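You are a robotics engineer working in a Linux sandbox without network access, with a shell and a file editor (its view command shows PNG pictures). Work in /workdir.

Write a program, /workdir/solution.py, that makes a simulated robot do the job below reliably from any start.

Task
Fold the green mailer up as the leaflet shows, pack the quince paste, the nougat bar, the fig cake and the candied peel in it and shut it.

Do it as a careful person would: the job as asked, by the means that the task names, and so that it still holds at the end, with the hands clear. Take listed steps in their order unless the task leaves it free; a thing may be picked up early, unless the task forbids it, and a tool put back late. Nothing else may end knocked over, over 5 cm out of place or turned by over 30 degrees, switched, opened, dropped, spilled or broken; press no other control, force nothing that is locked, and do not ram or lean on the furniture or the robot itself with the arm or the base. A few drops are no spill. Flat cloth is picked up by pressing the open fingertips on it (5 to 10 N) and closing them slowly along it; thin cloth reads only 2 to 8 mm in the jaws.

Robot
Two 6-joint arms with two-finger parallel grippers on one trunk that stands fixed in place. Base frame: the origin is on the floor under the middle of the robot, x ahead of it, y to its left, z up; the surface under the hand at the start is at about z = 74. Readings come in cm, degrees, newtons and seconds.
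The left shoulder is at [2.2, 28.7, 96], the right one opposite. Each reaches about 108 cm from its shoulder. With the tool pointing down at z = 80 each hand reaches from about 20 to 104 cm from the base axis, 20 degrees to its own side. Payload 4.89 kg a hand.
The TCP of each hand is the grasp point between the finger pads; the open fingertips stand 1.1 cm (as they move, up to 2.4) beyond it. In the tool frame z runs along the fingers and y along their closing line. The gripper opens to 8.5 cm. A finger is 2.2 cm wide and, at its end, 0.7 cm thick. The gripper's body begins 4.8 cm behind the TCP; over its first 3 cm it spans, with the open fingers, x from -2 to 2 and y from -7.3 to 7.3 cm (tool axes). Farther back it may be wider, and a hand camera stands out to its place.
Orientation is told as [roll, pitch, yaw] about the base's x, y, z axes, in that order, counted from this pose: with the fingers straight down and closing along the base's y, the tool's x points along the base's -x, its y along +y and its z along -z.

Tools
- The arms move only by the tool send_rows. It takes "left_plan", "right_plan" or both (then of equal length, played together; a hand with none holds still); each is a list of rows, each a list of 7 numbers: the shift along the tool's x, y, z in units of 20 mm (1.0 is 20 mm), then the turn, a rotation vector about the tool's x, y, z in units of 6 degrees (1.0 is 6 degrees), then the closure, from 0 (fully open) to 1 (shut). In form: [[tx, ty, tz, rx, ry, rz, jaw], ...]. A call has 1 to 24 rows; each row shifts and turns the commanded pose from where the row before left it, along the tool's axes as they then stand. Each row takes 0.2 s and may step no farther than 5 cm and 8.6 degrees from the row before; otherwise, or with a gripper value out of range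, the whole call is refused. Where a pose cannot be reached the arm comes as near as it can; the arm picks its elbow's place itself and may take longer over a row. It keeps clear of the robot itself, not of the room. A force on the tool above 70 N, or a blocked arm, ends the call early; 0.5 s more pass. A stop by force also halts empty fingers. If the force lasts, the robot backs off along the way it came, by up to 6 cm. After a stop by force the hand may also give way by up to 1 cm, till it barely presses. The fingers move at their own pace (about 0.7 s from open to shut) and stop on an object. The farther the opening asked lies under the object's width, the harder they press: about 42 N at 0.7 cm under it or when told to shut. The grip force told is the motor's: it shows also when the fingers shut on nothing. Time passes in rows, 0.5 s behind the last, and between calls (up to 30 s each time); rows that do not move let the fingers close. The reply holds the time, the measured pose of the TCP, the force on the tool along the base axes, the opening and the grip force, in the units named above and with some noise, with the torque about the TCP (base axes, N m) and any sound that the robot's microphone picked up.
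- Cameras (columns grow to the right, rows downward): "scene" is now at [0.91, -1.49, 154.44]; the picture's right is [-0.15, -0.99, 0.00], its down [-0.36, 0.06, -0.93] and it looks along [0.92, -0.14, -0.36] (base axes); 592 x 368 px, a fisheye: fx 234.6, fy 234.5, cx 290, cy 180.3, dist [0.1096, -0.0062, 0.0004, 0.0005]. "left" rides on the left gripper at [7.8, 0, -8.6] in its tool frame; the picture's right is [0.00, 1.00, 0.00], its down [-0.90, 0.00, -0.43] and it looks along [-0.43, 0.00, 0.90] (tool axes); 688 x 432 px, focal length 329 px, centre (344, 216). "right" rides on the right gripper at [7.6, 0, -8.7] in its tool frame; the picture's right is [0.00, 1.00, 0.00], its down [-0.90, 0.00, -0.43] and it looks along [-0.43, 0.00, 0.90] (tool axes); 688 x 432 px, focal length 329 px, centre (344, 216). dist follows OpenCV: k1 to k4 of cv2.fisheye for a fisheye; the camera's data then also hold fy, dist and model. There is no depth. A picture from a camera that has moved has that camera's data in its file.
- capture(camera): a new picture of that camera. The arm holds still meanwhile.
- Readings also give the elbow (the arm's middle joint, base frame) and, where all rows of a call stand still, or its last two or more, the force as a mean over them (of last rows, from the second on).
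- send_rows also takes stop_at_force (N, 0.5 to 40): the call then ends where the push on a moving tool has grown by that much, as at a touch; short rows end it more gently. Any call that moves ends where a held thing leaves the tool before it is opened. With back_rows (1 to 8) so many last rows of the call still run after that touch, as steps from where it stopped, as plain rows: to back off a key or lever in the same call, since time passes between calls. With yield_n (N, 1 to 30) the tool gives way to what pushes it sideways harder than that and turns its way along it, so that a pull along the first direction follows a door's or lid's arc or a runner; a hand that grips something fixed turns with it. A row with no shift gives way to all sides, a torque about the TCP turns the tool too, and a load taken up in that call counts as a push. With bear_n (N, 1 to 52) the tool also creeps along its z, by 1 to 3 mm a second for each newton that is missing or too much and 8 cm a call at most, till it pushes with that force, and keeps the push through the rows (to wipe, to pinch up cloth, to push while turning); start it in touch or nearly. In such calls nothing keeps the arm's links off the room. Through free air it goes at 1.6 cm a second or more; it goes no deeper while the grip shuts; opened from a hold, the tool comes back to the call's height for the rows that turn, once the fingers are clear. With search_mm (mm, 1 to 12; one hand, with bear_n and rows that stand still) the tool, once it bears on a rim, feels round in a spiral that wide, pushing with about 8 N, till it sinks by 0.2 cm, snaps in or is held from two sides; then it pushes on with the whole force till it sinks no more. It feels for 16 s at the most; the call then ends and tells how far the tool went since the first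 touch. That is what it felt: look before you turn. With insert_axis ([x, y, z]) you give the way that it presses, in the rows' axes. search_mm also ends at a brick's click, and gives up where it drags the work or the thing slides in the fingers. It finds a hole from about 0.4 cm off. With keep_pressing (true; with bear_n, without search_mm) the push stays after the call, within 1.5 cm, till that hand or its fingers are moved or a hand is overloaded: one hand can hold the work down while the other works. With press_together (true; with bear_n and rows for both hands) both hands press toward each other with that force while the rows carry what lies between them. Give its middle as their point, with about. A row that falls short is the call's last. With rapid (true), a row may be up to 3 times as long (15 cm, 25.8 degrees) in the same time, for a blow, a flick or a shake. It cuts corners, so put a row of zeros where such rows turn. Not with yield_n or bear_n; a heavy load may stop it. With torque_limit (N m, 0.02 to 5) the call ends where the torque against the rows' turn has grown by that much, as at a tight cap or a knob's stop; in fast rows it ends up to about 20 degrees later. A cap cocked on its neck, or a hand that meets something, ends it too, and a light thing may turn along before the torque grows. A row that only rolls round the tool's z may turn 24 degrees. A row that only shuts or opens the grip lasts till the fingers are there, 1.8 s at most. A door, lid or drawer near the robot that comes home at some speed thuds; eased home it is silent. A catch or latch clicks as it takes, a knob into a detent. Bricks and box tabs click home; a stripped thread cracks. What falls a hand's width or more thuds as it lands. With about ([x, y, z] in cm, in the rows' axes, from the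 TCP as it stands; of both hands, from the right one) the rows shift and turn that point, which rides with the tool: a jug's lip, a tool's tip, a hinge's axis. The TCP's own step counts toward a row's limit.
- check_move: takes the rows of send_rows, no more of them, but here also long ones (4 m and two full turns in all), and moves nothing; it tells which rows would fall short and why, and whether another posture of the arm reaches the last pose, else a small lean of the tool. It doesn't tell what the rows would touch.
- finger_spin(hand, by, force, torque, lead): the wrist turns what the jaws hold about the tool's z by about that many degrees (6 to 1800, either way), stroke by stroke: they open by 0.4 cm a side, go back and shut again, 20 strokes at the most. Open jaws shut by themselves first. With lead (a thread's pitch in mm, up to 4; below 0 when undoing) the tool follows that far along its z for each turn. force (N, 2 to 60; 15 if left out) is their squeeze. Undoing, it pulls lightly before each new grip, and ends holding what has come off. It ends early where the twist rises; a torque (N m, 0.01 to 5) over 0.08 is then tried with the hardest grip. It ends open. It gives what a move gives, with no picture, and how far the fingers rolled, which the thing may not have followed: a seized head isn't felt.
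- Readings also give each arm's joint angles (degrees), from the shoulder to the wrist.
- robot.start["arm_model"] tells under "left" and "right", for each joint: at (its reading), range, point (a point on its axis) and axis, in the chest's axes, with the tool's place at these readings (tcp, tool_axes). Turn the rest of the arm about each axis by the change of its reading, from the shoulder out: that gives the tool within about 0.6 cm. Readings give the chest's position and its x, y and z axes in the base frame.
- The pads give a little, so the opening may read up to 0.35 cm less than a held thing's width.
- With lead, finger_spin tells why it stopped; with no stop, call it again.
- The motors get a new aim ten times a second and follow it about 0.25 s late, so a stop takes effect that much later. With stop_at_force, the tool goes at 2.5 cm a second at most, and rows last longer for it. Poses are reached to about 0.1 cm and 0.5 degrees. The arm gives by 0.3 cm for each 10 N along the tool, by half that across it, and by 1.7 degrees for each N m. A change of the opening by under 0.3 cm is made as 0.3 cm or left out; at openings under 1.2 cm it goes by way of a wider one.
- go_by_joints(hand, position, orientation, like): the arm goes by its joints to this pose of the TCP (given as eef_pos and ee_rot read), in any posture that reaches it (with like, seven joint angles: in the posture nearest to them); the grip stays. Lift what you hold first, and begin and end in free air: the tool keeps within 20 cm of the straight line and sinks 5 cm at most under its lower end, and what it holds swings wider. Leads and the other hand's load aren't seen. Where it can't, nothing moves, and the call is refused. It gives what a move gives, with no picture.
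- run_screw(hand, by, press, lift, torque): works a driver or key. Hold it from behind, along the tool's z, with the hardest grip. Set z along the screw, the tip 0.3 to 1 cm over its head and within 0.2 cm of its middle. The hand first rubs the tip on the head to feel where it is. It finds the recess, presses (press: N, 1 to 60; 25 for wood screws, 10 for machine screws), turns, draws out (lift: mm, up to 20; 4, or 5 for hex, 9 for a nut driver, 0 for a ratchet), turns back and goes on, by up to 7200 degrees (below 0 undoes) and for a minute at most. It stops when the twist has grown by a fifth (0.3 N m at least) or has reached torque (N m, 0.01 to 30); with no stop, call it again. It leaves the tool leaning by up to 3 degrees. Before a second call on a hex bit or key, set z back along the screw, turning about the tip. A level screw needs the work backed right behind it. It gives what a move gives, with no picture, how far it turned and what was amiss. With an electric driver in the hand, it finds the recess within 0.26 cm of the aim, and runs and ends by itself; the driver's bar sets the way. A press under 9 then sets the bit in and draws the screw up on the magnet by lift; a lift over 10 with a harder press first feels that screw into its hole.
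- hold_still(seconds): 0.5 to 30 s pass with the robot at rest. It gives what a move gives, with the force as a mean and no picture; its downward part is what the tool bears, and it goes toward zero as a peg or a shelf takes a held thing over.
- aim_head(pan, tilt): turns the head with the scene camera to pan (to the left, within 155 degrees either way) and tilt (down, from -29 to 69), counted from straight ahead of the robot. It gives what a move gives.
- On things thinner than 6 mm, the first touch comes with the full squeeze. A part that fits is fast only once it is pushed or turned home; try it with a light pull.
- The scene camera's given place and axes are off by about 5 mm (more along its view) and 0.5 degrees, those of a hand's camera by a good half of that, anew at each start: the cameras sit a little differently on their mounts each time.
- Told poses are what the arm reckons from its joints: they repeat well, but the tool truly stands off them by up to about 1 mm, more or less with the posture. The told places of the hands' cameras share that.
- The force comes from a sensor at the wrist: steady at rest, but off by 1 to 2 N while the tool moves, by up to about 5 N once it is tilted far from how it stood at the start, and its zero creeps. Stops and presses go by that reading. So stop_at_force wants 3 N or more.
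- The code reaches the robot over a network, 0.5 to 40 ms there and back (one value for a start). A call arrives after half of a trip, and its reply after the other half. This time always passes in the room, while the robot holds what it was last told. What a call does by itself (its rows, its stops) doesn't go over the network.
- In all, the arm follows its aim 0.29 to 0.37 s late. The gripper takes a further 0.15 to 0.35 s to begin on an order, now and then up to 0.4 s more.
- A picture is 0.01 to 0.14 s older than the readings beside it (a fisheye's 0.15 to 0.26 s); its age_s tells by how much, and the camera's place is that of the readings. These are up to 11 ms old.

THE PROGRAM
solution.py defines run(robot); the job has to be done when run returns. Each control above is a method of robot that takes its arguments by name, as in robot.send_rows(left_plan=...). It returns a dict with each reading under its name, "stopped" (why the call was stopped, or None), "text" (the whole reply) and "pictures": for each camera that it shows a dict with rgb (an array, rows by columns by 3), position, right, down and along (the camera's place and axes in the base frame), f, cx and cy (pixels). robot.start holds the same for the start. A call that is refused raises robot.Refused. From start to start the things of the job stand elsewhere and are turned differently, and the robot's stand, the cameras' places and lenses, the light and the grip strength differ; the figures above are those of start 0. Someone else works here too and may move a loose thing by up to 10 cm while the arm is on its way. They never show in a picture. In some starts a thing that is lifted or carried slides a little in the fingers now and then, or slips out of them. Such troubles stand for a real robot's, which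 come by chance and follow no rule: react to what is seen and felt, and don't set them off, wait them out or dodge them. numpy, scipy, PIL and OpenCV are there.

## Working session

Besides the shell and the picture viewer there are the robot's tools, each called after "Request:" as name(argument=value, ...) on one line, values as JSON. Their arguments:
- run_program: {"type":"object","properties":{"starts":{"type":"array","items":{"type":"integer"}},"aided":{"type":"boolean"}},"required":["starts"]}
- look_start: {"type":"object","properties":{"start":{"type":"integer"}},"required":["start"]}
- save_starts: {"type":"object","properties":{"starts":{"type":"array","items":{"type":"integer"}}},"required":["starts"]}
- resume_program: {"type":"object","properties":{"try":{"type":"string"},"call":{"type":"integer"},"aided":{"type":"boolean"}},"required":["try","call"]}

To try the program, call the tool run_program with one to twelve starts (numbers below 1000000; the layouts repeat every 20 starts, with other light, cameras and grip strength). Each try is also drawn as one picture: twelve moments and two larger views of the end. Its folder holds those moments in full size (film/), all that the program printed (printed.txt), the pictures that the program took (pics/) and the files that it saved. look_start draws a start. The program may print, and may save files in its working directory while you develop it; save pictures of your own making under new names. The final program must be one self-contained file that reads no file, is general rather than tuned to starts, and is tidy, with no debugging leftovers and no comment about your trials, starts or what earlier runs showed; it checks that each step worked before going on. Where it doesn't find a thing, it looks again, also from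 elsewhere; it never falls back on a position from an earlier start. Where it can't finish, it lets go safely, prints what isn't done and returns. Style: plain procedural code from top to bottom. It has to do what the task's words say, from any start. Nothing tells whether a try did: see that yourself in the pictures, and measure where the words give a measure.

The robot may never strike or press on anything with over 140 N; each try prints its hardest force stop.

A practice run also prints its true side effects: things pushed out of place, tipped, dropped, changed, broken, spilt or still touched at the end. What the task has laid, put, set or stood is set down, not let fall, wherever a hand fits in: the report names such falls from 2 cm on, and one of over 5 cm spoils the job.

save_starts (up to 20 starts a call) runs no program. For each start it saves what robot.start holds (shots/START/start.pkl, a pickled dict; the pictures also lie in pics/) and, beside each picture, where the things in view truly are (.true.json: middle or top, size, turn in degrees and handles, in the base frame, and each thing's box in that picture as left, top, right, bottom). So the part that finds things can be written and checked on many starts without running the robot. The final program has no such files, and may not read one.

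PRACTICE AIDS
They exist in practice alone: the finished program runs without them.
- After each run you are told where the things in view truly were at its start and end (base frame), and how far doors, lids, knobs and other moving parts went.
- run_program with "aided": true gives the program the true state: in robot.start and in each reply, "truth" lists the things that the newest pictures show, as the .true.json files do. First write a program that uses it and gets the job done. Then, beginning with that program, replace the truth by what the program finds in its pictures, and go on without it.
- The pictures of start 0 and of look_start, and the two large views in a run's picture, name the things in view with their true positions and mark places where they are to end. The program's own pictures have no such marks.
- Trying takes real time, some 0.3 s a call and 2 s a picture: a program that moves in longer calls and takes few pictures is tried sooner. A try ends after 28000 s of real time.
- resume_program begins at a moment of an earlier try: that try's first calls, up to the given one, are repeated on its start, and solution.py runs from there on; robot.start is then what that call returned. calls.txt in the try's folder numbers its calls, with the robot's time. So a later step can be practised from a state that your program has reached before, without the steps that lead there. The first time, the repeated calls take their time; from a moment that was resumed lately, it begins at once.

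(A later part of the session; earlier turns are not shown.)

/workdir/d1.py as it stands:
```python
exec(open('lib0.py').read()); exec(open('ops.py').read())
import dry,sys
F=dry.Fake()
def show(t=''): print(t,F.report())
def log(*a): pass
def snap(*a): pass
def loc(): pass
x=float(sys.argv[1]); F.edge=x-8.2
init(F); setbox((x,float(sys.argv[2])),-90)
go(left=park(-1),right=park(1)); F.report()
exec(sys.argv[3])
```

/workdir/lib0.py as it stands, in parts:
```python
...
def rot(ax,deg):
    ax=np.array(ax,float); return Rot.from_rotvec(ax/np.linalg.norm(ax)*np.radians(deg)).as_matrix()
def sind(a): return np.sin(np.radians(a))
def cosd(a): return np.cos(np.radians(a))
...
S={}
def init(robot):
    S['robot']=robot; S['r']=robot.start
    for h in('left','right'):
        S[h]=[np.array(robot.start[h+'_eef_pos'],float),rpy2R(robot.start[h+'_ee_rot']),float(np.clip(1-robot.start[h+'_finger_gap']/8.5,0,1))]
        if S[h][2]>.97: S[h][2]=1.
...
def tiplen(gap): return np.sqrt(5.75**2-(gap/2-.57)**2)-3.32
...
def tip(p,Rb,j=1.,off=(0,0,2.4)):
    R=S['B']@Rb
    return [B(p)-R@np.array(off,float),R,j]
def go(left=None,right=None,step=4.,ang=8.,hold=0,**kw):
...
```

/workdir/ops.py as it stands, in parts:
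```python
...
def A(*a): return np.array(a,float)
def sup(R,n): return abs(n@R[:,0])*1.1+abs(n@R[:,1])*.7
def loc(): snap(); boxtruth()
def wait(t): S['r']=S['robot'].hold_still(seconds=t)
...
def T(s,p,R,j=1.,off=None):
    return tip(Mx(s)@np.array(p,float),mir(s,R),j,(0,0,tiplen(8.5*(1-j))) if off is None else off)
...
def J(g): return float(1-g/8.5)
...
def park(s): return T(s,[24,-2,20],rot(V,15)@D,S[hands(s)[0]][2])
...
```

Request:
resume_program(try="035_start2", call=143, aided=true)

```text
start 2: the program ran to its end; ended at 430 s after 49 calls; force stops 0; side effects: none; picture: runs/036_start2/film.png
truly, at the start (base frame, cm): green mailer middle [66.0, -10.1, 74.1], turned -91.0 degrees; quince paste middle [71.8, 21.7, 74.9], turned 14.0 degrees; green mailer inside top [66.4, -10.1, 74.3], turned -91.0 degrees; nougat bar middle [87.4, 9.5, 74.8], turned -157.0 degrees; fig cake middle [55.8, -45.0, 74.9], turned -163.0 degrees; candied peel middle [66.6, -39.1, 74.8], turned -16.0 degrees; green mailer left inner wall middle [66.3, 9.1, 74.1], turned to 0.0 degrees (shut 90.0, open 0.0); green mailer left wall top middle [66.3, 5.9, 74.1], turned to 0.0 degrees (shut 90.0, open 0.0); green mailer left outer wall middle [66.2, 2.7, 74.1], turned to -0.0 degrees (shut 90.0, open 0.0); green mailer left front ear middle [57.8, 2.0, 74.1], turned to -0.0 degrees (shut 90.0, open 0.0); green mailer left back ear middle [74.6, 1.8, 74.1], turned to 0.0 degrees (shut 90.0, open 0.0); green mailer front wall middle [57.5, -9.9, 74.1], turned to 0.0 degrees (shut 90.0, open 0.0); green mailer left lid wing middle [83.2, 0.5, 74.1], turned to 0.0 degrees (shut 90.0, open 0.0); green mailer back wall middle [74.6, -10.2, 74.1], turned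 to -0.0 degrees (shut 90.0, open 0.0); green mailer right inner wall middle [65.8, -29.2, 74.1], turned to 0.0 degrees (shut 90.0, open 0.0); green mailer right wall top middle [65.8, -26.0, 74.1], turned to 0.0 degrees (shut 90.0, open 0.0)
truly, at the end (base frame, cm): green mailer middle [56.2, -7.9, 74.1], turned -89.0 degrees; quince paste middle [58.6, -3.8, 75.2], turned 91.0 degrees; green mailer inside top [56.6, -7.9, 74.3], turned -89.0 degrees; nougat bar middle [54.0, -4.7, 75.1], turned -89.0 degrees; fig cake middle [54.4, -12.3, 75.2], turned -89.0 degrees; candied peel middle [59.1, -11.8, 75.1], turned -89.0 degrees; green mailer right lid wing middle [59.7, -16.5, 85.4], turned to 91.4 degrees (shut 90.0, open 0.0); green mailer left lid wing middle [59.4, 0.9, 85.4], turned to 88.8 degrees (shut 90.0, open 0.0); green mailer right wall top middle [56.4, -17.4, 79.9], turned to 90.5 degrees (shut 90.0, open 0.0); green mailer left wall top middle [56.1, 1.6, 80.0], turned to 88.9 degrees (shut 90.0, open 0.0); green mailer right outer wall middle [56.4, -17.8, 77.1], turned to 89.5 degrees (shut 90.0, open 0.0); green mailer right front ear middle [53.2, -17.5, 76.9], turned to 89.5 degrees (shut 90.0, open 0.0); green mailer right inner wall middle [56.3, -17.1, 77.1], turned to 88.8 degrees (shut 90.0, open 0.0); green mailer left outer wall middle [56.1, 1.9, 77.1], turned to 89.5 degrees (shut 90.0, open 0.0); green mailer right back ear middle [59.5, -17.4, 77.0], turned to 89.5 degrees (shut 90.0, open 0.0); green mailer left front ear middle [52.9, 1.5, 76.9], turned to 89.5 degrees (shut 90.0, open 0.0)
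truly, parts that move: green mailer left inner wall turns from 90 (shut) to 0 (open) degrees: 0 at the start, 0 to 90.4 on the way, 90.4 at the end; green mailer left wall top turns from 90 (shut) to 0 (open) degrees: 0 at the start, 0 to 89 on the way, 88.9 at the end; green mailer left outer wall turns from 90 (shut) to 0 (open) degrees: -0 at the start, -0 to 89.5 on the way, 89.5 at the end; green mailer left front ear turns from 90 (shut) to 0 (open) degrees: -0 at the start, -0 to 89.5 on the way, 89.5 at the end; green mailer left back ear turns from 90 (shut) to 0 (open) degrees: 0 at the start, 0 to 89.5 on the way, 89.5 at the end; green mailer front wall turns from 90 (shut) to 0 (open) degrees: 0 at the start, 0 to 89.4 on the way, 89.4 at the end; green mailer left lid wing turns from 90 (shut) to 0 (open) degrees: 0 at the start, 0 to 150.6 on the way, 88.8 at the end; green mailer back wall turns from 90 (shut) to 0 (open) degrees: -0 at the start, -0 to 89.4 on the way, 89.2 at the end
```

```bash
cd /workdir; cat log.txt; rm log.txt; python mont.py s=.7 c=3 _left _right
```

```text
[357] start |l -23.73 -1.93 19.97 F -0.1 -0.3 -0.3 g7.45 |r 24.12 -2.04 19.94 F -0.6 0.5 0.2 g8.53 |M 56.3 -8.0 74.1 -89 0 | LBE=90 LFE=90 LIW=90 LOW=90 LWT=89 RIW=89 RLW=4 ROW=90 RWT=91
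[363] lid pinched |l -2.03 5.57 15.64 F 0.3 -0.0 -0.4 g0.32 |r 24.11 -2.05 19.92 F 0.5 0.6 -0.2 g8.53 | BW=89 lid=2 TF=-2
[368] wing 20 |l -2.03 5.55 15.64 F 0.4 -0.9 -0.3 g0.32 |r 12.87 5.59 12.55 F -0.5 2.0 0.0 |M 56.2 -7.9 74.2 -90 0 | lid=1 RLW=14 TF=-1
[370] wing 45 |l -2.01 5.51 15.64 F 0.5 -2.7 0.0 g0.32 |r 12.45 3.75 12.47 F 0.8 3.0 1.3 |M 56.0 -7.8 74.1 -90 0 | RLW=36
[371] wing 70 |l -2.06 5.54 15.64 F -1.8 -2.1 -0.1 g0.32 |r 10.96 2.22 12.44 F 1.7 2.5 -0.5 | lid=1 RLW=64 TF=-0
[373] wing 95 |l -2.05 5.54 15.64 F -2.2 -1.3 -0.2 g0.32 |r 9.11 1.59 12.48 F 2.3 2.1 0.2 |M 56.0 -7.8 74.2 -90 0 | RLW=88
[375] wing 120 |l -2.06 5.55 15.64 F -2.3 -1.2 -0.3 g0.32 |r 7.69 1.60 12.10 F 2.9 -0.1 1.2 | FW=89 RLW=116
[376] wing 140 |l -2.06 5.56 15.64 F -2.2 -0.4 -0.4 g0.32 |r 6.50 2.12 11.66 F 2.2 -0.6 1.1 |M 56.1 -7.9 74.2 -90 0 | RLW=139
[378] wing 155 |l -2.05 5.56 15.64 F -1.6 -0.2 0.2 g0.32 |r 5.63 2.74 11.34 F 1.7 -0.7 0.2 |M 56.1 -7.9 74.2 -89 0 | RLW=155
[384] held |l -2.04 5.57 15.64 F -1.1 0.0 -0.4 g0.29 |r 5.63 2.75 11.34 F 1.6 -0.8 0.1 |M 56.1 -7.9 74.1 -89 0 |
[388] back |l -2.03 5.57 15.64 F -0.4 -0.4 -0.2 g0.29 |r 23.92 -1.89 19.94 F -0.1 0.7 -0.3 |M 56.2 -8.0 74.2 -89 0 | lid=1 RLW=91
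[394] r |l -23.86 -1.92 20.08 F -0.2 -0.7 0.2 g6.0 |r 24.02 -1.77 19.93 F -0.2 0.6 -0.3 |M 56.2 -7.9 74.1 -89 0 | RFE=90
[400] lid pinched |l -23.85 -1.94 20.07 F -0.4 -1.0 0.0 g6.0 |r 1.99 5.62 15.43 F 0.4 0.1 0.6 g0.29 |M 56.2 -8.0 74.1 -89 0 |
[405] wing 20 |l -12.93 5.55 12.66 F -1.8 1.5 0.7 |r 1.94 5.62 15.43 F -0.1 -2.2 0.6 g0.32 |M 56.0 -8.0 74.2 -88 0 | LLW=14 lid=1
[406] wing 45 |l -12.42 3.64 12.69 F -2.4 0.3 0.7 |r 1.97 5.63 15.43 F 0.5 -1.9 0.7 g0.32 |M 56.0 -8.1 74.2 -88 0 | LLW=40
[408] wing 70 |l -10.95 2.17 12.67 F -2.7 0.2 0.8 |r 1.98 5.63 15.43 F 1.7 -1.6 1.1 g0.32 | LLW=65
[410] wing 95 |l -9.05 1.56 12.62 F -2.3 -0.5 0.4 |r 1.99 5.64 15.43 F 1.8 -1.3 0.5 g0.32 |M 56.1 -8.0 74.1 -88 0 | LLW=89
[411] wing 120 |l -7.69 1.56 12.31 F -3.4 -0.8 1.2 |r 1.99 5.65 15.43 F 2.2 -0.7 0.5 g0.32 |M 56.1 -8.0 74.2 -88 0 | LLW=114
[413] wing 140 |l -6.48 2.03 11.85 F -2.9 -1.4 0.0 |r 1.99 5.66 15.43 F 2.1 0.1 0.0 g0.32 |M 56.1 -8.0 74.1 -89 0 | LLW=135
[414] wing 155 |l -5.63 2.63 11.54 F -2.5 -2.7 0.2 |r 1.98 5.67 15.43 F 1.9 0.7 0.4 g0.32 |M 56.2 -8.0 74.1 -89 0 | LLW=151
[421] held |l -5.63 2.63 11.54 F -2.2 -2.6 0.3 |r 1.98 5.67 15.43 F 1.8 0.4 0.4 g0.29 |
[424] back |l -24.00 -2.00 20.08 F 0.2 -0.6 -0.5 |r 1.96 5.67 15.43 F 1.4 -0.0 1.3 g0.29 |M 56.2 -7.9 74.2 -89 0 | LLW=89 RBE=90
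[430] l |l -23.99 -1.98 20.07 F -0.3 -0.6 -0.5 |r 23.96 -1.96 19.99 F 0.0 0.3 0.7 g6.0 |M 56.2 -7.9 74.1 -89 0 |
/workdir/runs/036_start2 ['183_scene', '188_scene', '190_scene', '192_scene', '194_scene', '196_scene', '198_scene', '200_scene', '202_right', '204_scene', '207_scene', '212_scene', '214_scene', '216_scene', '218_scene', '220_scene', '222_scene', '224_scene', '226_left', '228_scene', '231_scene']
```

```bash
cd /workdir; tail -2 runs/036_start2/calls.txt; cat >> ops.py <<'E'
def backstop(back=0,up=0):
    R=rot(W,35)@rot(V,55)@D
    return T(-1,A(0,5.8+sup(R,V)+back,2.8+up),R)
def back_box():
    go(left=[T(-1,[24,8,18],rot(W,20)@rot(V,40)@D),backstop(6,3),backstop(1.5)]); go(left=backstop(),step=.5,hold=1); show('backed')
def crease(phi): return A(0,5.65-10.94*sind(phi),5.95+10.94*cosd(phi))
def tuckpinch(th,phi,j=1.,back=0):
    R=rot(U,th+phi)@DR
    return tip(crease(phi)-R[:,2]*(1.7+back),R,j)
def tuck(top=115):
    go(right=[T(1,[16,3,28],rot(W,45)@D,0),tuckpinch(0,0,0,8),tuckpinch(0,0,0,.5)],hold=1)
    go(right=tuckpinch(0,0),hold=5); show('tuck pinched')
    for th in (30,60,90,top):
        go(right=[tuckpinch(t,-5*t/top) for t in (th-20,th-10,th)],ang=6,hold=1); snap(); show(f'tuck {th}')
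    wait(5); show('held')
    go(right=[tuckpinch(t,0) for t in np.linspace(top-10,66,5)],ang=6)
    go(right=tuckpinch(66,0,.5),hold=3); show('let go')
    go(right=tuckpinch(66,0,.5,7)); snap(); show('away')
def cradle(phi,th,b=3.2,back=0,more=0):
    Rl=rot(U,phi); half=(180-th)/2
    R=rot(U,phi-half)@DR
    g=2*b*sind(half)+.3*cosd(half)+more
    return tip(crease(phi)+R[:,2]*(b*cosd(half)-.15*sind(half)-back),R,J(g),(0,0,tiplen(g)))
def close():
    go(right=[tip([0,-6,27],rot(U,30)@DR,0),cradle(10,66,back=7,more=2.5),cradle(10,66,more=2.5)],hold=1); snap(); show('astride')
    for phi,th in ((22,70),(30,85),(36,100),(42,111),(50,111),(58,111),(63,111),(68,111)):
        go(right=cradle(phi,th),step=.7,ang=4,hold=2); snap(); show(f'cradle {phi} {th}')
        if phi in(42,63): snap('left','right')
E
python d1.py 56 -8 "back_box(); tuck(); close()"; python d1.py 46 0 "back_box(); tuck(); close()" | head -9;  python d1.py 65 0 "back_box(); tuck(); close()" | head -12
```

```text
191 430.0 s send_rows
192 430.1 s capture
backed gap=25.4(finger-finger) lim=47.2(r2) sing=39.8(l) tab=3.9(lbody)
tuck pinched gap=6.5(finger-finger) lim=50.6(r2) sing=39.8(l) tab=3.9(lbody)
tuck 30 gap=6.6(finger-finger) lim=52.8(r2) sing=39.8(l) tab=3.9(lbody)
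tuck 60 gap=6.1(finger-finger) lim=41.0(r2) sing=39.8(l) tab=3.9(lbody)
tuck 90 gap=5.3(finger-finger) lim=18.2(r3) sing=39.8(l) tab=3.9(lbody)
tuck 115 ERR=-6.5(r) gap=4.5(finger-finger) lim=0.0(r3) sing=39.8(l) tab=-6.7(rfore)
held 
let go ERR=-3.8(r) gap=5.3(finger-finger) lim=0.0(r3) sing=39.8(l) tab=-4.5(rfore)
away gap=9.1(finger-finger) lim=33.3(r2) sing=39.8(l) tab=3.9(lbody)
astride gap=1.1(finger-finger) lim=27.9(r2) sing=39.8(l) tab=3.9(lbody)
cradle 22 70 gap=2.1(finger-finger) lim=55.9(r2) sing=39.8(l) tab=3.9(lbody)
cradle 30 85 gap=3.6(finger-finger) lim=56.5(l1) sing=39.8(l) tab=3.9(lbody)
cradle 36 100 gap=4.9(finger-finger) lim=56.5(l1) sing=39.8(l) tab=3.9(lbody)
cradle 42 111 gap=6.0(finger-finger) lim=54.7(r2) sing=39.8(l) tab=3.9(lbody)
cradle 50 111 gap=6.5(finger-finger) lim=47.9(r2) sing=39.8(l) tab=3.9(lbody)
cradle 58 111 gap=7.1(finger-finger) lim=42.2(r2) sing=39.8(l) tab=3.9(lbody)
cradle 63 111 gap=7.7(finger-finger) lim=39.2(r2) sing=39.8(l) tab=3.9(lbody)
cradle 68 111 gap=8.0(finger-finger) lim=36.7(r2) sing=39.8(l) tab=3.9(lbody)
backed gap=25.4(finger-finger) lim=35.3(r2) sing=42.0(l) tab=3.9(lbody)
tuck pinched gap=6.5(finger-finger) lim=39.2(r2) sing=42.0(l) tab=3.9(lbody)
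tuck 30 gap=6.6(finger-finger) lim=50.6(r2) sing=42.0(l) tab=3.9(lbody)
tuck 60 gap=6.1(finger-finger) lim=40.8(r2) sing=42.0(l) tab=3.9(lbody)
tuck 90 gap=5.3(finger-finger) lim=21.5(r3) sing=40.6(r) tab=3.9(lbody)
tuck 115 ERR=-7.7(r) gap=4.5(finger-finger) lim=0.0(r3) sing=40.4(r) tab=-6.5(rfore)
held 
let go ERR=-4.4(r) gap=5.3(finger-finger) lim=0.0(r3) sing=39.6(r) tab=-4.3(rfore)
away gap=9.1(finger-finger) lim=31.9(r4) sing=41.9(r) tab=3.9(lbody)
backed gap=25.4(finger-finger) lim=29.7(l2) sing=43.3(l) tab=3.9(lbody)
tuck pinched gap=6.5(finger-finger) lim=49.3(l1) sing=43.3(l) tab=3.9(lbody)
tuck 30 gap=6.6(finger-finger) lim=49.3(l1) sing=43.3(l) tab=3.9(lbody)
tuck 60 gap=6.1(finger-finger) lim=49.3(l1) sing=43.3(l) tab=3.9(lbody)
tuck 90 gap=5.3(finger-finger) lim=33.9(r3) sing=43.3(l) tab=3.9(lbody)
tuck 115 gap=4.5(finger-finger) lim=7.7(r3) sing=43.3(l) tab=-6.5(rfore)
held 
let go gap=5.3(finger-finger) lim=11.1(r3) sing=43.3(l) tab=-4.4(rfore)
away gap=9.1(finger-finger) lim=46.0(r4) sing=43.3(l) tab=3.9(lbody)
astride ERR=-75.8(r) gap=1.1(finger-finger) lim=0.0(r2) sing=43.3(l) tab=-16.8(rw3)
cradle 22 70 ERR=-78.7(r) gap=2.1(finger-finger) lim=0.0(r1) sing=43.3(l) tab=-16.7(rw3)
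cradle 30 85 ERR=-86.5(r) gap=3.6(finger-finger) lim=0.0(r1) sing=43.3(l) tab=-16.8(rw3)
```

```bash
cd /workdir; cat >> ops.py <<'E'
def tuckpinch(th,phi,j=1.,back=0):
    R=rot(U,th+phi)@DR
    return tip(crease(phi)+3*U-R[:,2]*(1.7+back),R,j)
def corner(j=1.,back=0):
    R=rot(V,-30)@DR
    return T(1,A(-6,-5.65,3.3)-back*R[:,2],R,j,(0,0,2.4))
def tuck(top=120,lean=-42):
    go(left=[corner(.6,12),corner(.6)],right=[T(1,[16,3,28],rot(W,45)@D,0),tuckpinch(0,0,0,8)],hold=1)
    go(left=corner(),right=tuckpinch(0,0,0,.5),hold=2)
    go(right=tuckpinch(0,0),hold=5); show('tuck pinched')
    for k in (3,6,9,12):
        go(right=[tuckpinch(t*top/12,t*lean/12) for t in (k-2,k-1,k)],ang=6,hold=1); snap(); show(f'tuck {k*top/12}')
    wait(5); show('held')
    go(right=[tuckpinch(top+(68-top)*t,lean+(-8-lean)*t) for t in np.linspace(0,1,6)],ang=6)
    go(right=tuckpinch(68,-8,.5),hold=3); show('let go')
    go(right=[tuckpinch(68,-8,.5,7),tip([5,-5,25],rot(U,40)@DR,.5)]); snap(); show('away')
    go(left=corner(.6),hold=3); go(left=[corner(.6,10),park(-1)]); snap(); show('free')
E
for x in "56 -8" "46 0" "65 0"; do python d1.py $x "tuck(); back_box(); close()" | head -12; done
```

```text
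tuck pinched gap=7.4(cam-finger) lim=44.4(l2) sing=60.9(l) tab=9.5(lbody)
tuck 30.0 gap=7.4(cam-finger) lim=46.5(l2) sing=62.0(l) tab=9.5(lbody)
tuck 60.0 gap=5.4(cam-finger) lim=46.5(l2) sing=62.0(l) tab=9.5(lbody)
tuck 90.0 gap=2.7(cam-block) lim=44.1(r2) sing=62.0(l) tab=9.5(lbody)
tuck 120.0 gap=0.9(cam-block) lim=30.0(r3) sing=62.0(l) tab=5.7(rfore)
held 
let go gap=0.2(cam-block) lim=30.0(r3) sing=62.0(l) tab=5.7(rfore)
away gap=3.3(cam-block) lim=31.2(r2) sing=62.0(l) tab=9.5(lbody)
free gap=8.8(cam-finger) lim=34.0(r2) sing=61.1(l) tab=9.5(lbody)
backed gap=19.2(finger-finger) lim=34.0(r2) sing=39.8(l) tab=3.9(lbody)
astride gap=1.1(finger-finger) lim=27.9(r2) sing=39.8(l) tab=3.9(lbody)
cradle 22 70 gap=2.1(finger-finger) lim=55.9(r2) sing=39.8(l) tab=3.9(lbody)
tuck pinched gap=7.4(cam-finger) lim=24.7(l2) sing=60.1(l) tab=9.5(lbody)
tuck 30.0 gap=7.4(cam-finger) lim=25.6(l2) sing=61.0(l) tab=9.5(lbody)
tuck 60.0 gap=5.4(cam-finger) lim=25.6(l2) sing=61.0(l) tab=9.5(lbody)
tuck 90.0 gap=2.7(cam-block) lim=25.6(l2) sing=57.8(r) tab=9.5(lbody)
tuck 120.0 gap=0.9(cam-block) lim=25.6(l2) sing=50.8(r) tab=5.8(rfore)
held 
let go gap=0.2(cam-block) lim=25.6(l2) sing=50.8(r) tab=5.8(rfore)
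away gap=3.3(cam-block) lim=25.6(l2) sing=49.6(r) tab=9.5(lbody)
free gap=8.8(cam-finger) lim=24.8(l2) sing=60.2(l) tab=9.5(lbody)
backed gap=19.2(finger-finger) lim=35.1(r2) sing=42.0(l) tab=3.9(lbody)
astride gap=1.1(finger-finger) lim=41.2(r2) sing=42.0(l) tab=3.9(lbody)
cradle 22 70 gap=2.1(finger-finger) lim=67.0(l2) sing=42.0(l) tab=3.9(lbody)
tuck pinched gap=7.4(cam-finger) lim=52.6(l2) sing=60.1(l) tab=9.5(lbody)
tuck 30.0 gap=7.4(cam-finger) lim=53.4(l2) sing=60.5(l) tab=9.5(lbody)
tuck 60.0 gap=5.4(cam-finger) lim=53.4(l2) sing=60.5(l) tab=9.5(lbody)
tuck 90.0 gap=2.7(cam-block) lim=53.4(l2) sing=60.5(l) tab=9.5(lbody)
tuck 120.0 gap=0.9(cam-block) lim=45.7(r3) sing=60.5(l) tab=5.7(rfore)
held 
let go gap=0.2(cam-block) lim=45.7(r3) sing=60.5(l) tab=5.7(rfore)
away gap=3.3(cam-block) lim=50.6(r2) sing=60.5(l) tab=9.5(lbody)
free gap=8.8(cam-finger) lim=52.2(r2) sing=60.1(l) tab=9.5(lbody)
backed gap=16.9(elbow-block) lim=29.7(l2) sing=43.3(l) tab=3.9(lbody)
astride ERR=-75.8(r) gap=1.1(finger-finger) lim=0.0(r2) sing=43.3(l) tab=-16.8(rw3)
cradle 22 70 ERR=-78.7(r) gap=2.1(finger-finger) lim=0.0(r1) sing=43.3(l) tab=-16.7(rw3)
```

```bash
cd /workdir; cat >> ops.py <<'E'
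def corner(j=1.,back=0):
    R=rot(V,-30)@DL
    return T(1,A(-6,-5.65,3.3)-back*R[:,2],R,j,(0,0,2.4))
def cradle(phi,th,more=0,back=0,b=3.2):
    p=max(-18,phi-(180-th)/2); R=rot(U,p)@DR
    bB=p-phi+180-th; bA=phi-p
    Bp=crease(phi)+rot(U,phi+th)@A(0,.15,b)
    g=b*(sind(bB)+cosd(bB)*np.tan(np.radians(bA)))+.3+more
    return tip(Bp-R[:,1]*g/2-R[:,2]*back,R,J(g),(0,0,tiplen(g)))
def close():
    go(right=[tip([0,-3,27],DR,J(5.5)),cradle(0,68,2,6),cradle(0,68,2,1)],hold=1); snap(); show('astride')
    for phi,th,m in ((5,80,1.5),(10,92,1),(15,104,.4),(22,111,0),(35,111,0),(48,111,0),(58,111,0),(63,111,0),(68,111,0)):
        go(right=cradle(phi,th,m),step=.7,ang=4,hold=2); snap(); show(f'cradle {phi} {th}')
        if phi in(35,63): snap('left','right')
E
for x in "56 -8" "46 0" "65 0"; do python d1.py $x "tuck(); back_box(); close()" | sed -n '5,14p' | grep -v held; done
cat > solution.py <<'E'
exec(open('/workdir/lib0.py').read()); exec(open('/workdir/ops.py').read())
def run(robot):
    init(robot); loc(); show('start')
    tuck(); loc(); back_box(); close()
E
```

```text
tuck 120.0 gap=3.5(block-block) lim=30.0(r3) sing=62.0(l) tab=5.7(rfore)
let go gap=3.5(block-block) lim=30.0(r3) sing=62.0(l) tab=5.7(rfore)
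away gap=6.9(block-block) lim=31.2(r2) sing=62.0(l) tab=7.5(lcam)
free gap=12.8(block-finger) lim=34.0(r2) sing=61.1(l) tab=7.5(lcam)
backed gap=19.2(finger-finger) lim=34.0(r2) sing=39.8(l) tab=3.9(lbody)
astride gap=4.8(finger-finger) lim=40.4(r2) sing=39.8(l) tab=3.9(lbody)
cradle 5 80 gap=3.7(finger-finger) lim=56.5(l1) sing=39.8(l) tab=3.9(lbody)
cradle 10 92 gap=3.7(finger-finger) lim=56.5(l1) sing=39.8(l) tab=3.9(lbody)
cradle 15 104 gap=3.7(finger-finger) lim=56.5(l1) sing=39.8(l) tab=3.9(lbody)
tuck 120.0 gap=3.5(block-block) lim=25.6(l2) sing=50.8(r) tab=5.8(rfore)
let go gap=3.5(block-block) lim=25.6(l2) sing=50.8(r) tab=5.8(rfore)
away gap=6.9(block-block) lim=25.6(l2) sing=49.6(r) tab=7.5(lcam)
free gap=12.8(block-finger) lim=24.8(l2) sing=60.2(l) tab=7.5(lcam)
backed gap=19.2(finger-finger) lim=35.1(r2) sing=42.0(l) tab=3.9(lbody)
astride gap=4.8(finger-finger) lim=40.8(r2) sing=42.0(l) tab=3.9(lbody)
cradle 5 80 gap=3.7(finger-finger) lim=67.0(l2) sing=42.0(l) tab=3.9(lbody)
cradle 10 92 gap=3.7(finger-finger) lim=67.0(l2) sing=42.0(l) tab=3.9(lbody)
cradle 15 104 gap=3.7(finger-finger) lim=67.0(l2) sing=42.0(l) tab=3.9(lbody)
tuck 120.0 gap=3.5(block-block) lim=45.7(r3) sing=60.5(l) tab=5.7(rfore)
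let go gap=3.5(block-block) lim=45.7(r3) sing=60.5(l) tab=5.7(rfore)
away gap=6.9(block-block) lim=50.6(r2) sing=60.5(l) tab=7.5(lcam)
free gap=12.8(block-finger) lim=52.2(r2) sing=60.1(l) tab=7.5(lcam)
backed gap=16.9(elbow-block) lim=29.7(l2) sing=43.3(l) tab=3.9(lbody)
astride gap=4.8(finger-finger) lim=20.7(r2) sing=43.3(l) tab=3.9(lbody)
cradle 5 80 gap=3.7(finger-finger) lim=38.2(r2) sing=43.3(l) tab=3.9(lbody)
cradle 10 92 gap=3.7(finger-finger) lim=45.0(r2) sing=43.3(l) tab=3.9(lbody)
cradle 15 104 gap=3.7(finger-finger) lim=49.3(l1) sing=43.3(l) tab=3.9(lbody)
```

Request:
resume_program(try="036_start2", call=191, aided=true)

```text
start 2: the program ran to its end; ended at 490 s after 47 calls; force stops 0; side effects: gift box back is still touched; gift box flap is still touched; picture: runs/037_start2/film.png
truly, at the start (base frame, cm): green mailer middle [66.0, -10.1, 74.1], turned -91.0 degrees; quince paste middle [71.8, 21.7, 74.9], turned 14.0 degrees; green mailer inside top [66.4, -10.1, 74.3], turned -91.0 degrees; nougat bar middle [87.4, 9.5, 74.8], turned -157.0 degrees; fig cake middle [55.8, -45.0, 74.9], turned -163.0 degrees; candied peel middle [66.6, -39.1, 74.8], turned -16.0 degrees; green mailer left inner wall middle [66.3, 9.1, 74.1], turned to 0.0 degrees (shut 90.0, open 0.0); green mailer left wall top middle [66.3, 5.9, 74.1], turned to 0.0 degrees (shut 90.0, open 0.0); green mailer left outer wall middle [66.2, 2.7, 74.1], turned to -0.0 degrees (shut 90.0, open 0.0); green mailer left front ear middle [57.8, 2.0, 74.1], turned to -0.0 degrees (shut 90.0, open 0.0); green mailer left back ear middle [74.6, 1.8, 74.1], turned to 0.0 degrees (shut 90.0, open 0.0); green mailer front wall middle [57.5, -9.9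, 74.1], turned to 0.0 degrees (shut 90.0, open 0.0); green mailer left lid wing middle [83.2, 0.5, 74.1], turned to 0.0 degrees (shut 90.0, open 0.0); green mailer back wall middle [74.6, -10.2, 74.1], turned to -0.0 degrees (shut 90.0, open 0.0); green mailer right inner wall middle [65.8, -29.2, 74.1], turned to 0.0 degrees (shut 90.0, open 0.0); green mailer right wall top middle [65.8, -26.0, 74.1], turned to 0.0 degrees (shut 90.0, open 0.0)
truly, at the end (base frame, cm): green mailer middle [56.2, -7.9, 74.1], turned -89.0 degrees; quince paste middle [58.5, -3.8, 75.2], turned 91.0 degrees; green mailer tuck flap middle [51.0, -8.0, 83.8], turned to 85.7 degrees (shut 90.0, open 0.0); green mailer back wall middle [61.8, -7.7, 77.1], turned to 91.3 degrees (shut 90.0, open 0.0); green mailer lid middle [57.1, -7.9, 82.9], turned to 55.9 degrees (shut 90.0, open 0.0); green mailer front wall middle [50.6, -8.0, 77.0], turned to 90.0 degrees (shut 90.0, open 0.0); green mailer left back ear middle [59.1, 1.7, 76.9], turned to 89.5 degrees (shut 90.0, open 0.0); green mailer right lid wing middle [56.1, -16.5, 81.2], turned to 91.4 degrees (shut 90.0, open 0.0); green mailer left lid wing middle [55.7, 0.8, 81.2], turned to 88.7 degrees (shut 90.0, open 0.0); green mailer right wall top middle [56.5, -17.4, 79.9], turned to 90.5 degrees (shut 90.0, open 0.0); green mailer left wall top middle [56.0, 1.6, 80.0], turned to 88.9 degrees (shut 90.0, open 0.0); green mailer left outer wall middle [56.0, 2.0, 77.1], turned to 89.5 degrees (shut 90.0, open 0.0); green mailer right inner wall middle [56.4, -17.0, 77.1], turned to 88.8 degrees (shut 90.0, open 0.0); green mailer right outer wall middle [56.5, -17.7, 77.1], turned to 89.5 degrees (shut 90.0, open 0.0); leaflet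 middle [107.0, -3.4, 87.3], turned -102.0 degrees
truly, parts that move: green mailer left inner wall turns from 90 (shut) to 0 (open) degrees: 0 at the start, 0 to 90.4 on the way, 90.4 at the end; green mailer left wall top turns from 90 (shut) to 0 (open) degrees: 0 at the start, 0 to 89 on the way, 88.9 at the end; green mailer left outer wall turns from 90 (shut) to 0 (open) degrees: -0 at the start, -0 to 89.5 on the way, 89.5 at the end; green mailer left front ear turns from 90 (shut) to 0 (open) degrees: -0 at the start, -0 to -0 on the way, -0 at the end; green mailer left back ear turns from 90 (shut) to 0 (open) degrees: 0 at the start, 0 to 89.5 on the way, 89.5 at the end; green mailer front wall turns from 90 (shut) to 0 (open) degrees: 0 at the start, 0 to 90 on the way, 90 at the end; green mailer left lid wing turns from 90 (shut) to 0 (open) degrees: 0 at the start, 0 to 150.6 on the way, 88.7 at the end; green mailer back wall turns from 90 (shut) to 0 (open) degrees: -0 at the start, -0 to 91.3 on the way, 91.3 at the end
```

```bash
cd /workdir; cat log.txt; rm log.txt; python mont.py s=.7 c=3 -9
```

```text
[430] start |l -24.01 -1.97 20.05 F -0.3 -0.6 -0.5 |r 23.95 -1.98 19.98 F 0.0 0.3 0.7 g6.0 |M 56.2 -7.9 74.1 -89 0 | LIW=90 LLW=89 LOW=90 LWT=89 RBE=90 RIW=89 RLW=91 ROW=90 RWT=90
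[439] tuck pinched |l -5.97 -5.73 3.32 F -0.9 -1.1 0.1 g0.29 |r 3.00 5.62 18.49 F 0.4 -0.8 1.0 g0.32 |M 56.1 -7.9 74.1 -89 0 | BW=89 FW=90 lid=1
[441] tuck 30.0 |l -5.96 -5.68 3.32 F -0.5 1.4 0.8 g0.32 |r 2.94 6.97 18.34 F 0.0 -3.2 1.7 g0.32 |M 56.2 -7.9 74.2 -89 0 | BW=86 lid=-3 TF=26
[443] tuck 60.0 |l -5.95 -5.68 3.33 F -0.3 1.7 0.8 g0.32 |r 2.95 8.41 17.70 F 2.3 -2.5 4.8 g0.29 | BW=85 lid=-12 TF=56
[445] tuck 90.0 |l -5.95 -5.68 3.34 F 0.0 1.7 0.9 g0.32 |r 2.91 9.87 16.51 F 1.2 -1.6 8.2 g0.29 | BW=85 lid=-22 TF=86
[447] tuck 120.0 |l -5.95 -5.71 3.30 F 0.1 0.9 0.7 g0.29 |r 2.91 11.32 14.81 F -0.2 -0.2 7.3 g0.32 | BW=87 lid=-36 TF=118
[453] held |l -5.96 -5.71 3.30 F -0.5 0.1 0.2 g0.29 |r 2.93 11.32 14.77 F -0.1 -0.4 6.8 g0.32 | lid=-36
[458] let go |l -5.96 -5.72 3.30 F -1.7 -1.1 0.3 g0.29 |r 2.99 5.39 17.74 F 1.6 -0.5 -0.6 g4.29 |M 56.1 -7.9 74.1 -89 0 | BW=91 lid=-14 TF=68
[459] away |l -5.94 -5.74 3.30 F -1.6 -0.9 -0.1 g0.29 |r 4.99 -5.21 25.02 F 1.3 0.7 -0.2 g4.29 |
[465] free |l -23.96 -2.01 20.01 F -0.6 -0.3 -0.5 g3.39 |r 4.96 -5.17 25.02 F 1.3 0.4 -0.5 g4.29 |
[470] backed |l 0.06 6.88 2.86 F -3.7 -2.0 2.5 |r 4.96 -5.08 25.03 F 1.2 0.1 -0.5 g4.29 |
[473] astride |l 0.07 6.86 2.84 F -3.5 -2.3 2.5 |r 0.03 5.59 18.27 F -0.4 -0.6 1.3 g5.48 |
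[476] cradle 5 80 |l 0.06 6.86 2.87 F -3.5 -2.3 2.5 |r -0.01 4.30 17.24 F 2.2 1.4 14.9 g6.03 | lid=-7 TF=70
[477] cradle 10 92 |l 0.06 6.86 2.86 F -3.6 -2.4 2.7 |r -0.01 3.16 16.34 F 1.3 0.1 12.9 g7.05 | lid=-1 TF=75
[479] cradle 15 104 |l 0.07 6.86 2.86 F -3.5 -2.4 2.6 |r -0.03 2.30 15.21 F 0.6 0.4 7.3 g7.25 | lid=2 TF=83
[481] cradle 22 111 |l 0.06 6.86 2.85 F -3.5 -2.5 2.7 |r 0.00 1.19 14.51 F 0.4 0.1 5.1 g7.31 | lid=9 TF=86
[483] cradle 35 111 |l 0.08 6.86 2.85 F -3.7 -2.1 2.7 |r 0.01 -0.61 13.23 F -0.2 0.4 4.8 g7.37 | lid=22 TF=87
[485] cradle 48 111 |l 0.07 6.86 2.85 F -3.4 -2.2 2.7 |r 0.00 -2.10 11.64 F -0.6 0.1 4.4 g7.37 | LBE=90 lid=35
[487] cradle 58 111 |l 0.07 6.86 2.85 F -3.6 -2.2 2.7 |r 0.02 -2.95 10.19 F 0.7 -0.7 3.7 g7.37 | lid=45 TF=87
[488] cradle 63 111 |l 0.07 6.88 2.86 F -3.5 -1.5 2.7 |r 0.04 -3.21 9.37 F -0.4 -1.4 3.9 g7.37 | lid=51 TF=87
[490] cradle 68 111 |l 0.06 6.89 2.86 F -3.5 -1.3 2.6 |r 0.01 -3.55 8.58 F 1.9 -2.4 4.0 g7.31 |M 56.2 -7.9 74.1 -89 0 | lid=56 TF=86
/workdir/runs/037_start2 ['236_scene', '241_scene', '243_scene', '245_scene', '247_scene', '252_scene', '255_scene', '256_scene', '260_scene', '262_scene', '264_scene', '266_scene', '268_scene', '270_scene', '271_left', '272_right', '274_scene', '276_scene', '278_scene', '279_left', '280_right', '282_scene']
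```

View /workdir/pics/a.png

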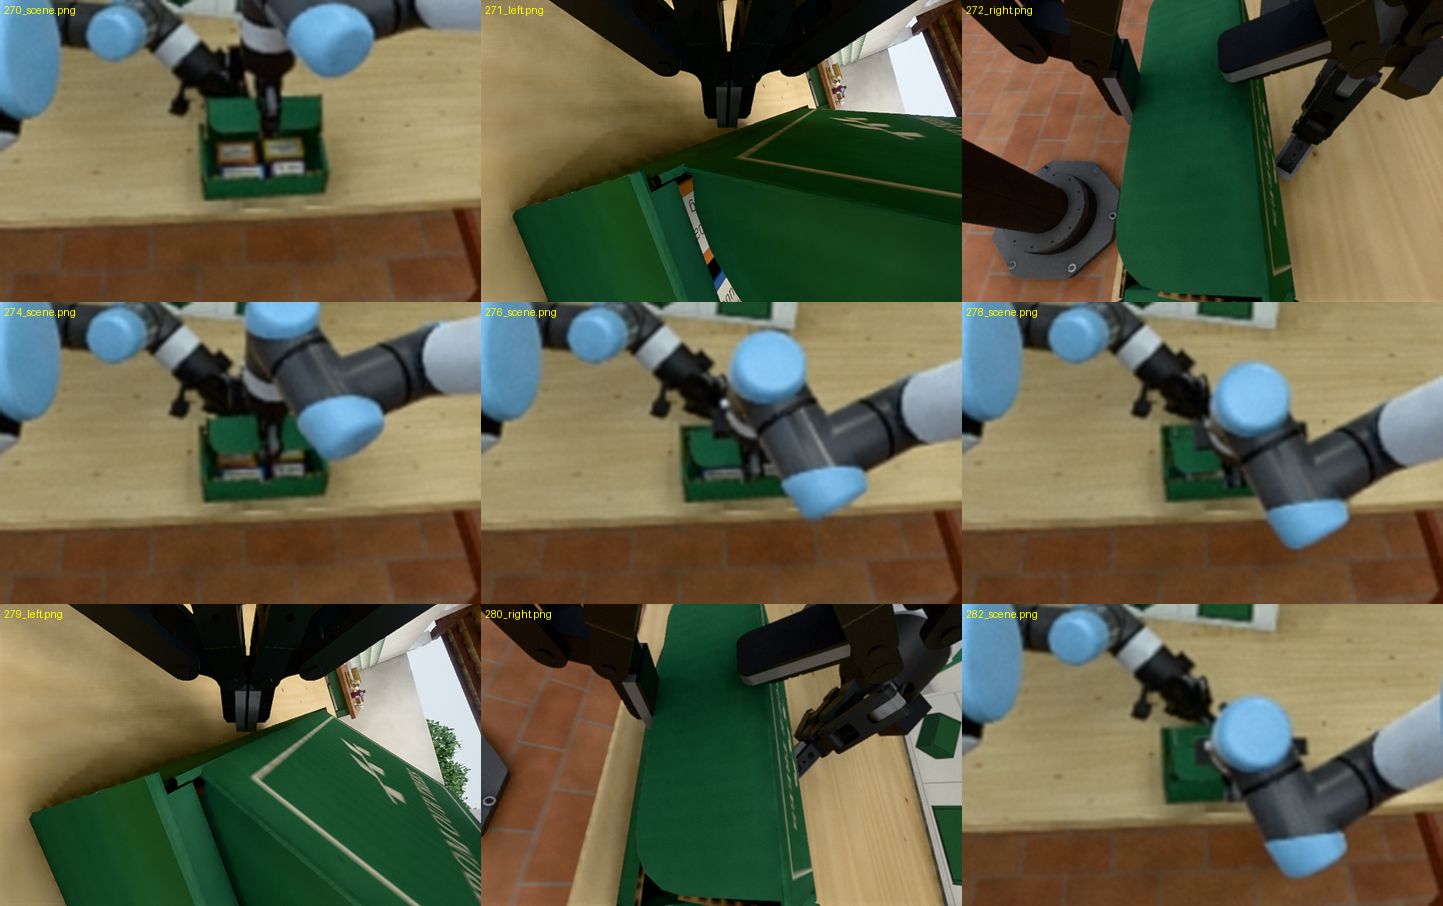

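```bash
cd /workdir; grep -n "" runs/037_start2/calls.txt | sed -n '190,208p' | tr '\n' ';'; cat >> ops.py <<'E'
def tuck2(top=120,lean=-42):
    go(right=[tuckpinch(top+(52-top)*t,lean+(26-lean)*t) for t in np.linspace(0,1,8)],ang=6,hold=5); snap(); show('fwd')
    go(right=[tuckpinch(64,6)],step=1)
    go(right=tuckpinch(64,6,.5),hold=3); show('let go')
    go(right=[tuckpinch(64,6,.5,7),tip([5,-7,25],rot(U,40)@DR,.5)]); snap(); show('away')
    go(left=corner(.6),hold=3); go(left=[corner(.6,10),park(-1)]); snap(); show('free')
def close():
    go(right=[tip([0,-3,27],DR,J(7)),cradle(5,68,3.5,5),cradle(5,68,3.5,1)],hold=1); snap(); show('astride')
    for phi,th,m in ((8,80,2.5),(12,92,1.2),(16,104,.4),(22,111,0),(35,111,0),(48,111,0),(58,111,0),(63,111,0),(68,111,0)):
        go(right=cradle(phi,th,m),step=.7,ang=4,hold=2); snap(); show(f'cradle {phi} {th}')
        if phi in(35,63): snap('left','right')
E
cat > solution.py <<'E'
exec(open('/workdir/lib0.py').read()); exec(open('/workdir/ops.py').read())
def run(robot):
    init(robot); S['left'][2]=S['right'][2]=1.; loc(); show('start')
    tuck2(); loc(); back_box(); close()
E
python d1.py 56 -8 "go(left=corner(),right=tuckpinch(120,-42)); show(); tuck2()"; python d1.py 46 0 "go(left=corner(),right=tuckpinch(120,-42)); show(); tuck2()"
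```

```text
190:190 426.3 s send_rows;191:191 430.0 s send_rows;192:192 430.1 s capture;193:193 434.6 s send_rows;194:194 436.8 s send_rows;195:195 438.6 s send_rows;196:196 440.8 s send_rows;197:197 440.8 s capture;198:198 442.9 s send_rows;199:199 442.9 s capture;200:200 445.0 s send_rows;201:201 445.1 s capture;202:202 447.2 s send_rows;203:203 447.2 s capture;204:204 452.7 s hold_still;205:205 454.6 s send_rows;206:206 457.6 s send_rows;207:207 459.3 s send_rows;208:208 459.3 s capture; gap=3.5(block-block) lim=30.0(r3) sing=61.5(r) tab=5.7(rfore)
fwd gap=3.5(block-block) lim=21.4(r3) sing=57.8(r) tab=5.7(rfore)
let go gap=4.7(block-block) lim=24.9(r3) sing=58.8(r) tab=7.5(lcam)
away gap=6.5(block-block) lim=26.8(r2) sing=57.7(r) tab=7.5(lcam)
free gap=12.9(block-finger) lim=32.0(r2) sing=61.1(l) tab=7.5(lcam)
 gap=3.5(block-block) lim=24.3(l2) sing=47.9(r) tab=5.8(rfore)
fwd gap=3.5(block-block) lim=25.6(l2) sing=39.3(r) tab=5.8(rfore)
let go gap=4.7(block-block) lim=25.6(l2) sing=40.7(r) tab=7.5(lcam)
away gap=6.5(block-block) lim=25.6(l2) sing=40.1(r) tab=7.5(lcam)
free gap=12.9(block-finger) lim=24.8(l2) sing=60.2(l) tab=7.5(lcam)
```

```bash
cd /workdir; cat >> ops.py <<'E'
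def tuckpinch(th,phi,j=1.,back=0):
    R=rot(U,th+phi)@DR
    return tip(crease(phi)-R[:,2]*(1.7+back),R,j)
def tuck(top=120,lean=-42):
    go(right=[T(1,[16,3,28],rot(W,45)@D,0),tuckpinch(0,0,0,8),tuckpinch(0,0,0,.5)],hold=1)
    go(right=tuckpinch(0,0),hold=5); show('tuck pinched')
    for a,b in (((0,0),(10,-25)),((10,-25),(60,lean)),((60,lean),(top,lean))):
        go(right=[tuckpinch(*p) for p in np.linspace(a,b,6)],ang=6,hold=1); snap(); show(f'tuck {b}')
    wait(5); show('held')
    for a,b in (((top,lean),(66,lean+10)),((66,lean+10),(55,24)),((55,24),(64,6))):
        go(right=[tuckpinch(*p) for p in np.linspace(a,b,6)],ang=6,hold=4); snap(); show(f'tuck {b}')
    go(right=tuckpinch(64,6,.5),hold=3); show('let go')
    go(right=[tuckpinch(64,6,.5,7),tip([0,-7,25],rot(U,40)@DR,.5)]); snap(); show('away')
E
cat > solution.py <<'E'
exec(open('/workdir/lib0.py').read()); exec(open('/workdir/ops.py').read())
def run(robot):
    init(robot); loc(); show('start')
    tuck(); loc(); back_box(); close()
E
```

```text
(no output)
```

Request:
resume_program(try="036_start2", call=191, aided=true)

```text
start 2: the program ran to its end; ended at 487 s after 46 calls; force stops 0; side effects: gift box lid is still touched; picture: runs/038_start2/film.png
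truly, at the start (base frame, cm): green mailer middle [66.0, -10.1, 74.1], turned -91.0 degrees; quince paste middle [71.8, 21.7, 74.9], turned 14.0 degrees; green mailer inside top [66.4, -10.1, 74.3], turned -91.0 degrees; nougat bar middle [87.4, 9.5, 74.8], turned -157.0 degrees; fig cake middle [55.8, -45.0, 74.9], turned -163.0 degrees; candied peel middle [66.6, -39.1, 74.8], turned -16.0 degrees; green mailer left inner wall middle [66.3, 9.1, 74.1], turned to 0.0 degrees (shut 90.0, open 0.0); green mailer left wall top middle [66.3, 5.9, 74.1], turned to 0.0 degrees (shut 90.0, open 0.0); green mailer left outer wall middle [66.2, 2.7, 74.1], turned to -0.0 degrees (shut 90.0, open 0.0); green mailer left front ear middle [57.8, 2.0, 74.1], turned to -0.0 degrees (shut 90.0, open 0.0); green mailer left back ear middle [74.6, 1.8, 74.1], turned to 0.0 degrees (shut 90.0, open 0.0); green mailer front wall middle [57.5, -9.9, 74.1], turned to 0.0 degrees (shut 90.0, open 0.0); green mailer left lid wing middle [83.2, 0.5, 74.1], turned to 0.0 degrees (shut 90.0, open 0.0); green mailer back wall middle [74.6, -10.2, 74.1], turned to -0.0 degrees (shut 90.0, open 0.0); green mailer right inner wall middle [65.8, -29.2, 74.1], turned to 0.0 degrees (shut 90.0, open 0.0); green mailer right wall top middle [65.8, -26.0, 74.1], turned to 0.0 degrees (shut 90.0, open 0.0)
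truly, at the end (base frame, cm): quince paste middle [60.4, -3.8, 75.2], turned 92.0 degrees; green mailer back wall middle [62.7, -7.8, 77.1], turned to 91.3 degrees (shut 90.0, open 0.0); green mailer lid middle [57.1, -7.9, 80.2], turned to 86.1 degrees (shut 90.0, open 0.0); green mailer tuck flap middle [49.8, -8.1, 78.7], turned to 46.5 degrees (shut 90.0, open 0.0); green mailer front wall middle [51.5, -8.1, 77.0], turned to 90.6 degrees (shut 90.0, open 0.0); green mailer left back ear middle [59.9, 1.7, 76.9], turned to 89.5 degrees (shut 90.0, open 0.0); green mailer right wall top middle [57.4, -17.4, 79.9], turned to 90.5 degrees (shut 90.0, open 0.0); green mailer right lid wing middle [57.2, -16.6, 78.1], turned to 91.3 degrees (shut 90.0, open 0.0); green mailer left wall top middle [56.8, 1.6, 80.0], turned to 88.9 degrees (shut 90.0, open 0.0); green mailer left lid wing middle [56.7, 0.8, 78.1], turned to 88.8 degrees (shut 90.0, open 0.0); green mailer left outer wall middle [56.8, 1.9, 77.1], turned to 89.5 degrees (shut 90.0, open 0.0); green mailer right inner wall middle [57.4, -17.1, 77.1], turned to 88.8 degrees (shut 90.0, open 0.0); green mailer right outer wall middle [57.4, -17.8, 77.1], turned to 89.5 degrees (shut 90.0, open 0.0); leaflet middle [107.0, -3.4, 87.3], turned -102.0 degrees
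truly, parts that move: green mailer left inner wall turns from 90 (shut) to 0 (open) degrees: 0 at the start, 0 to 90.4 on the way, 90.4 at the end; green mailer left wall top turns from 90 (shut) to 0 (open) degrees: 0 at the start, 0 to 88.9 on the way, 88.9 at the end; green mailer left outer wall turns from 90 (shut) to 0 (open) degrees: -0 at the start, -0 to 89.5 on the way, 89.5 at the end; green mailer left front ear turns from 90 (shut) to 0 (open) degrees: -0 at the start, -0 to -0 on the way, -0 at the end; green mailer left back ear turns from 90 (shut) to 0 (open) degrees: 0 at the start, 0 to 89.5 on the way, 89.5 at the end; green mailer front wall turns from 90 (shut) to 0 (open) degrees: 0 at the start, 0 to 91.3 on the way, 90.6 at the end; green mailer left lid wing turns from 90 (shut) to 0 (open) degrees: 0 at the start, 0 to 88.8 on the way, 88.8 at the end; green mailer back wall turns from 90 (shut) to 0 (open) degrees: -0 at the start, -0 to 91.3 on the way, 91.3 at the end
```

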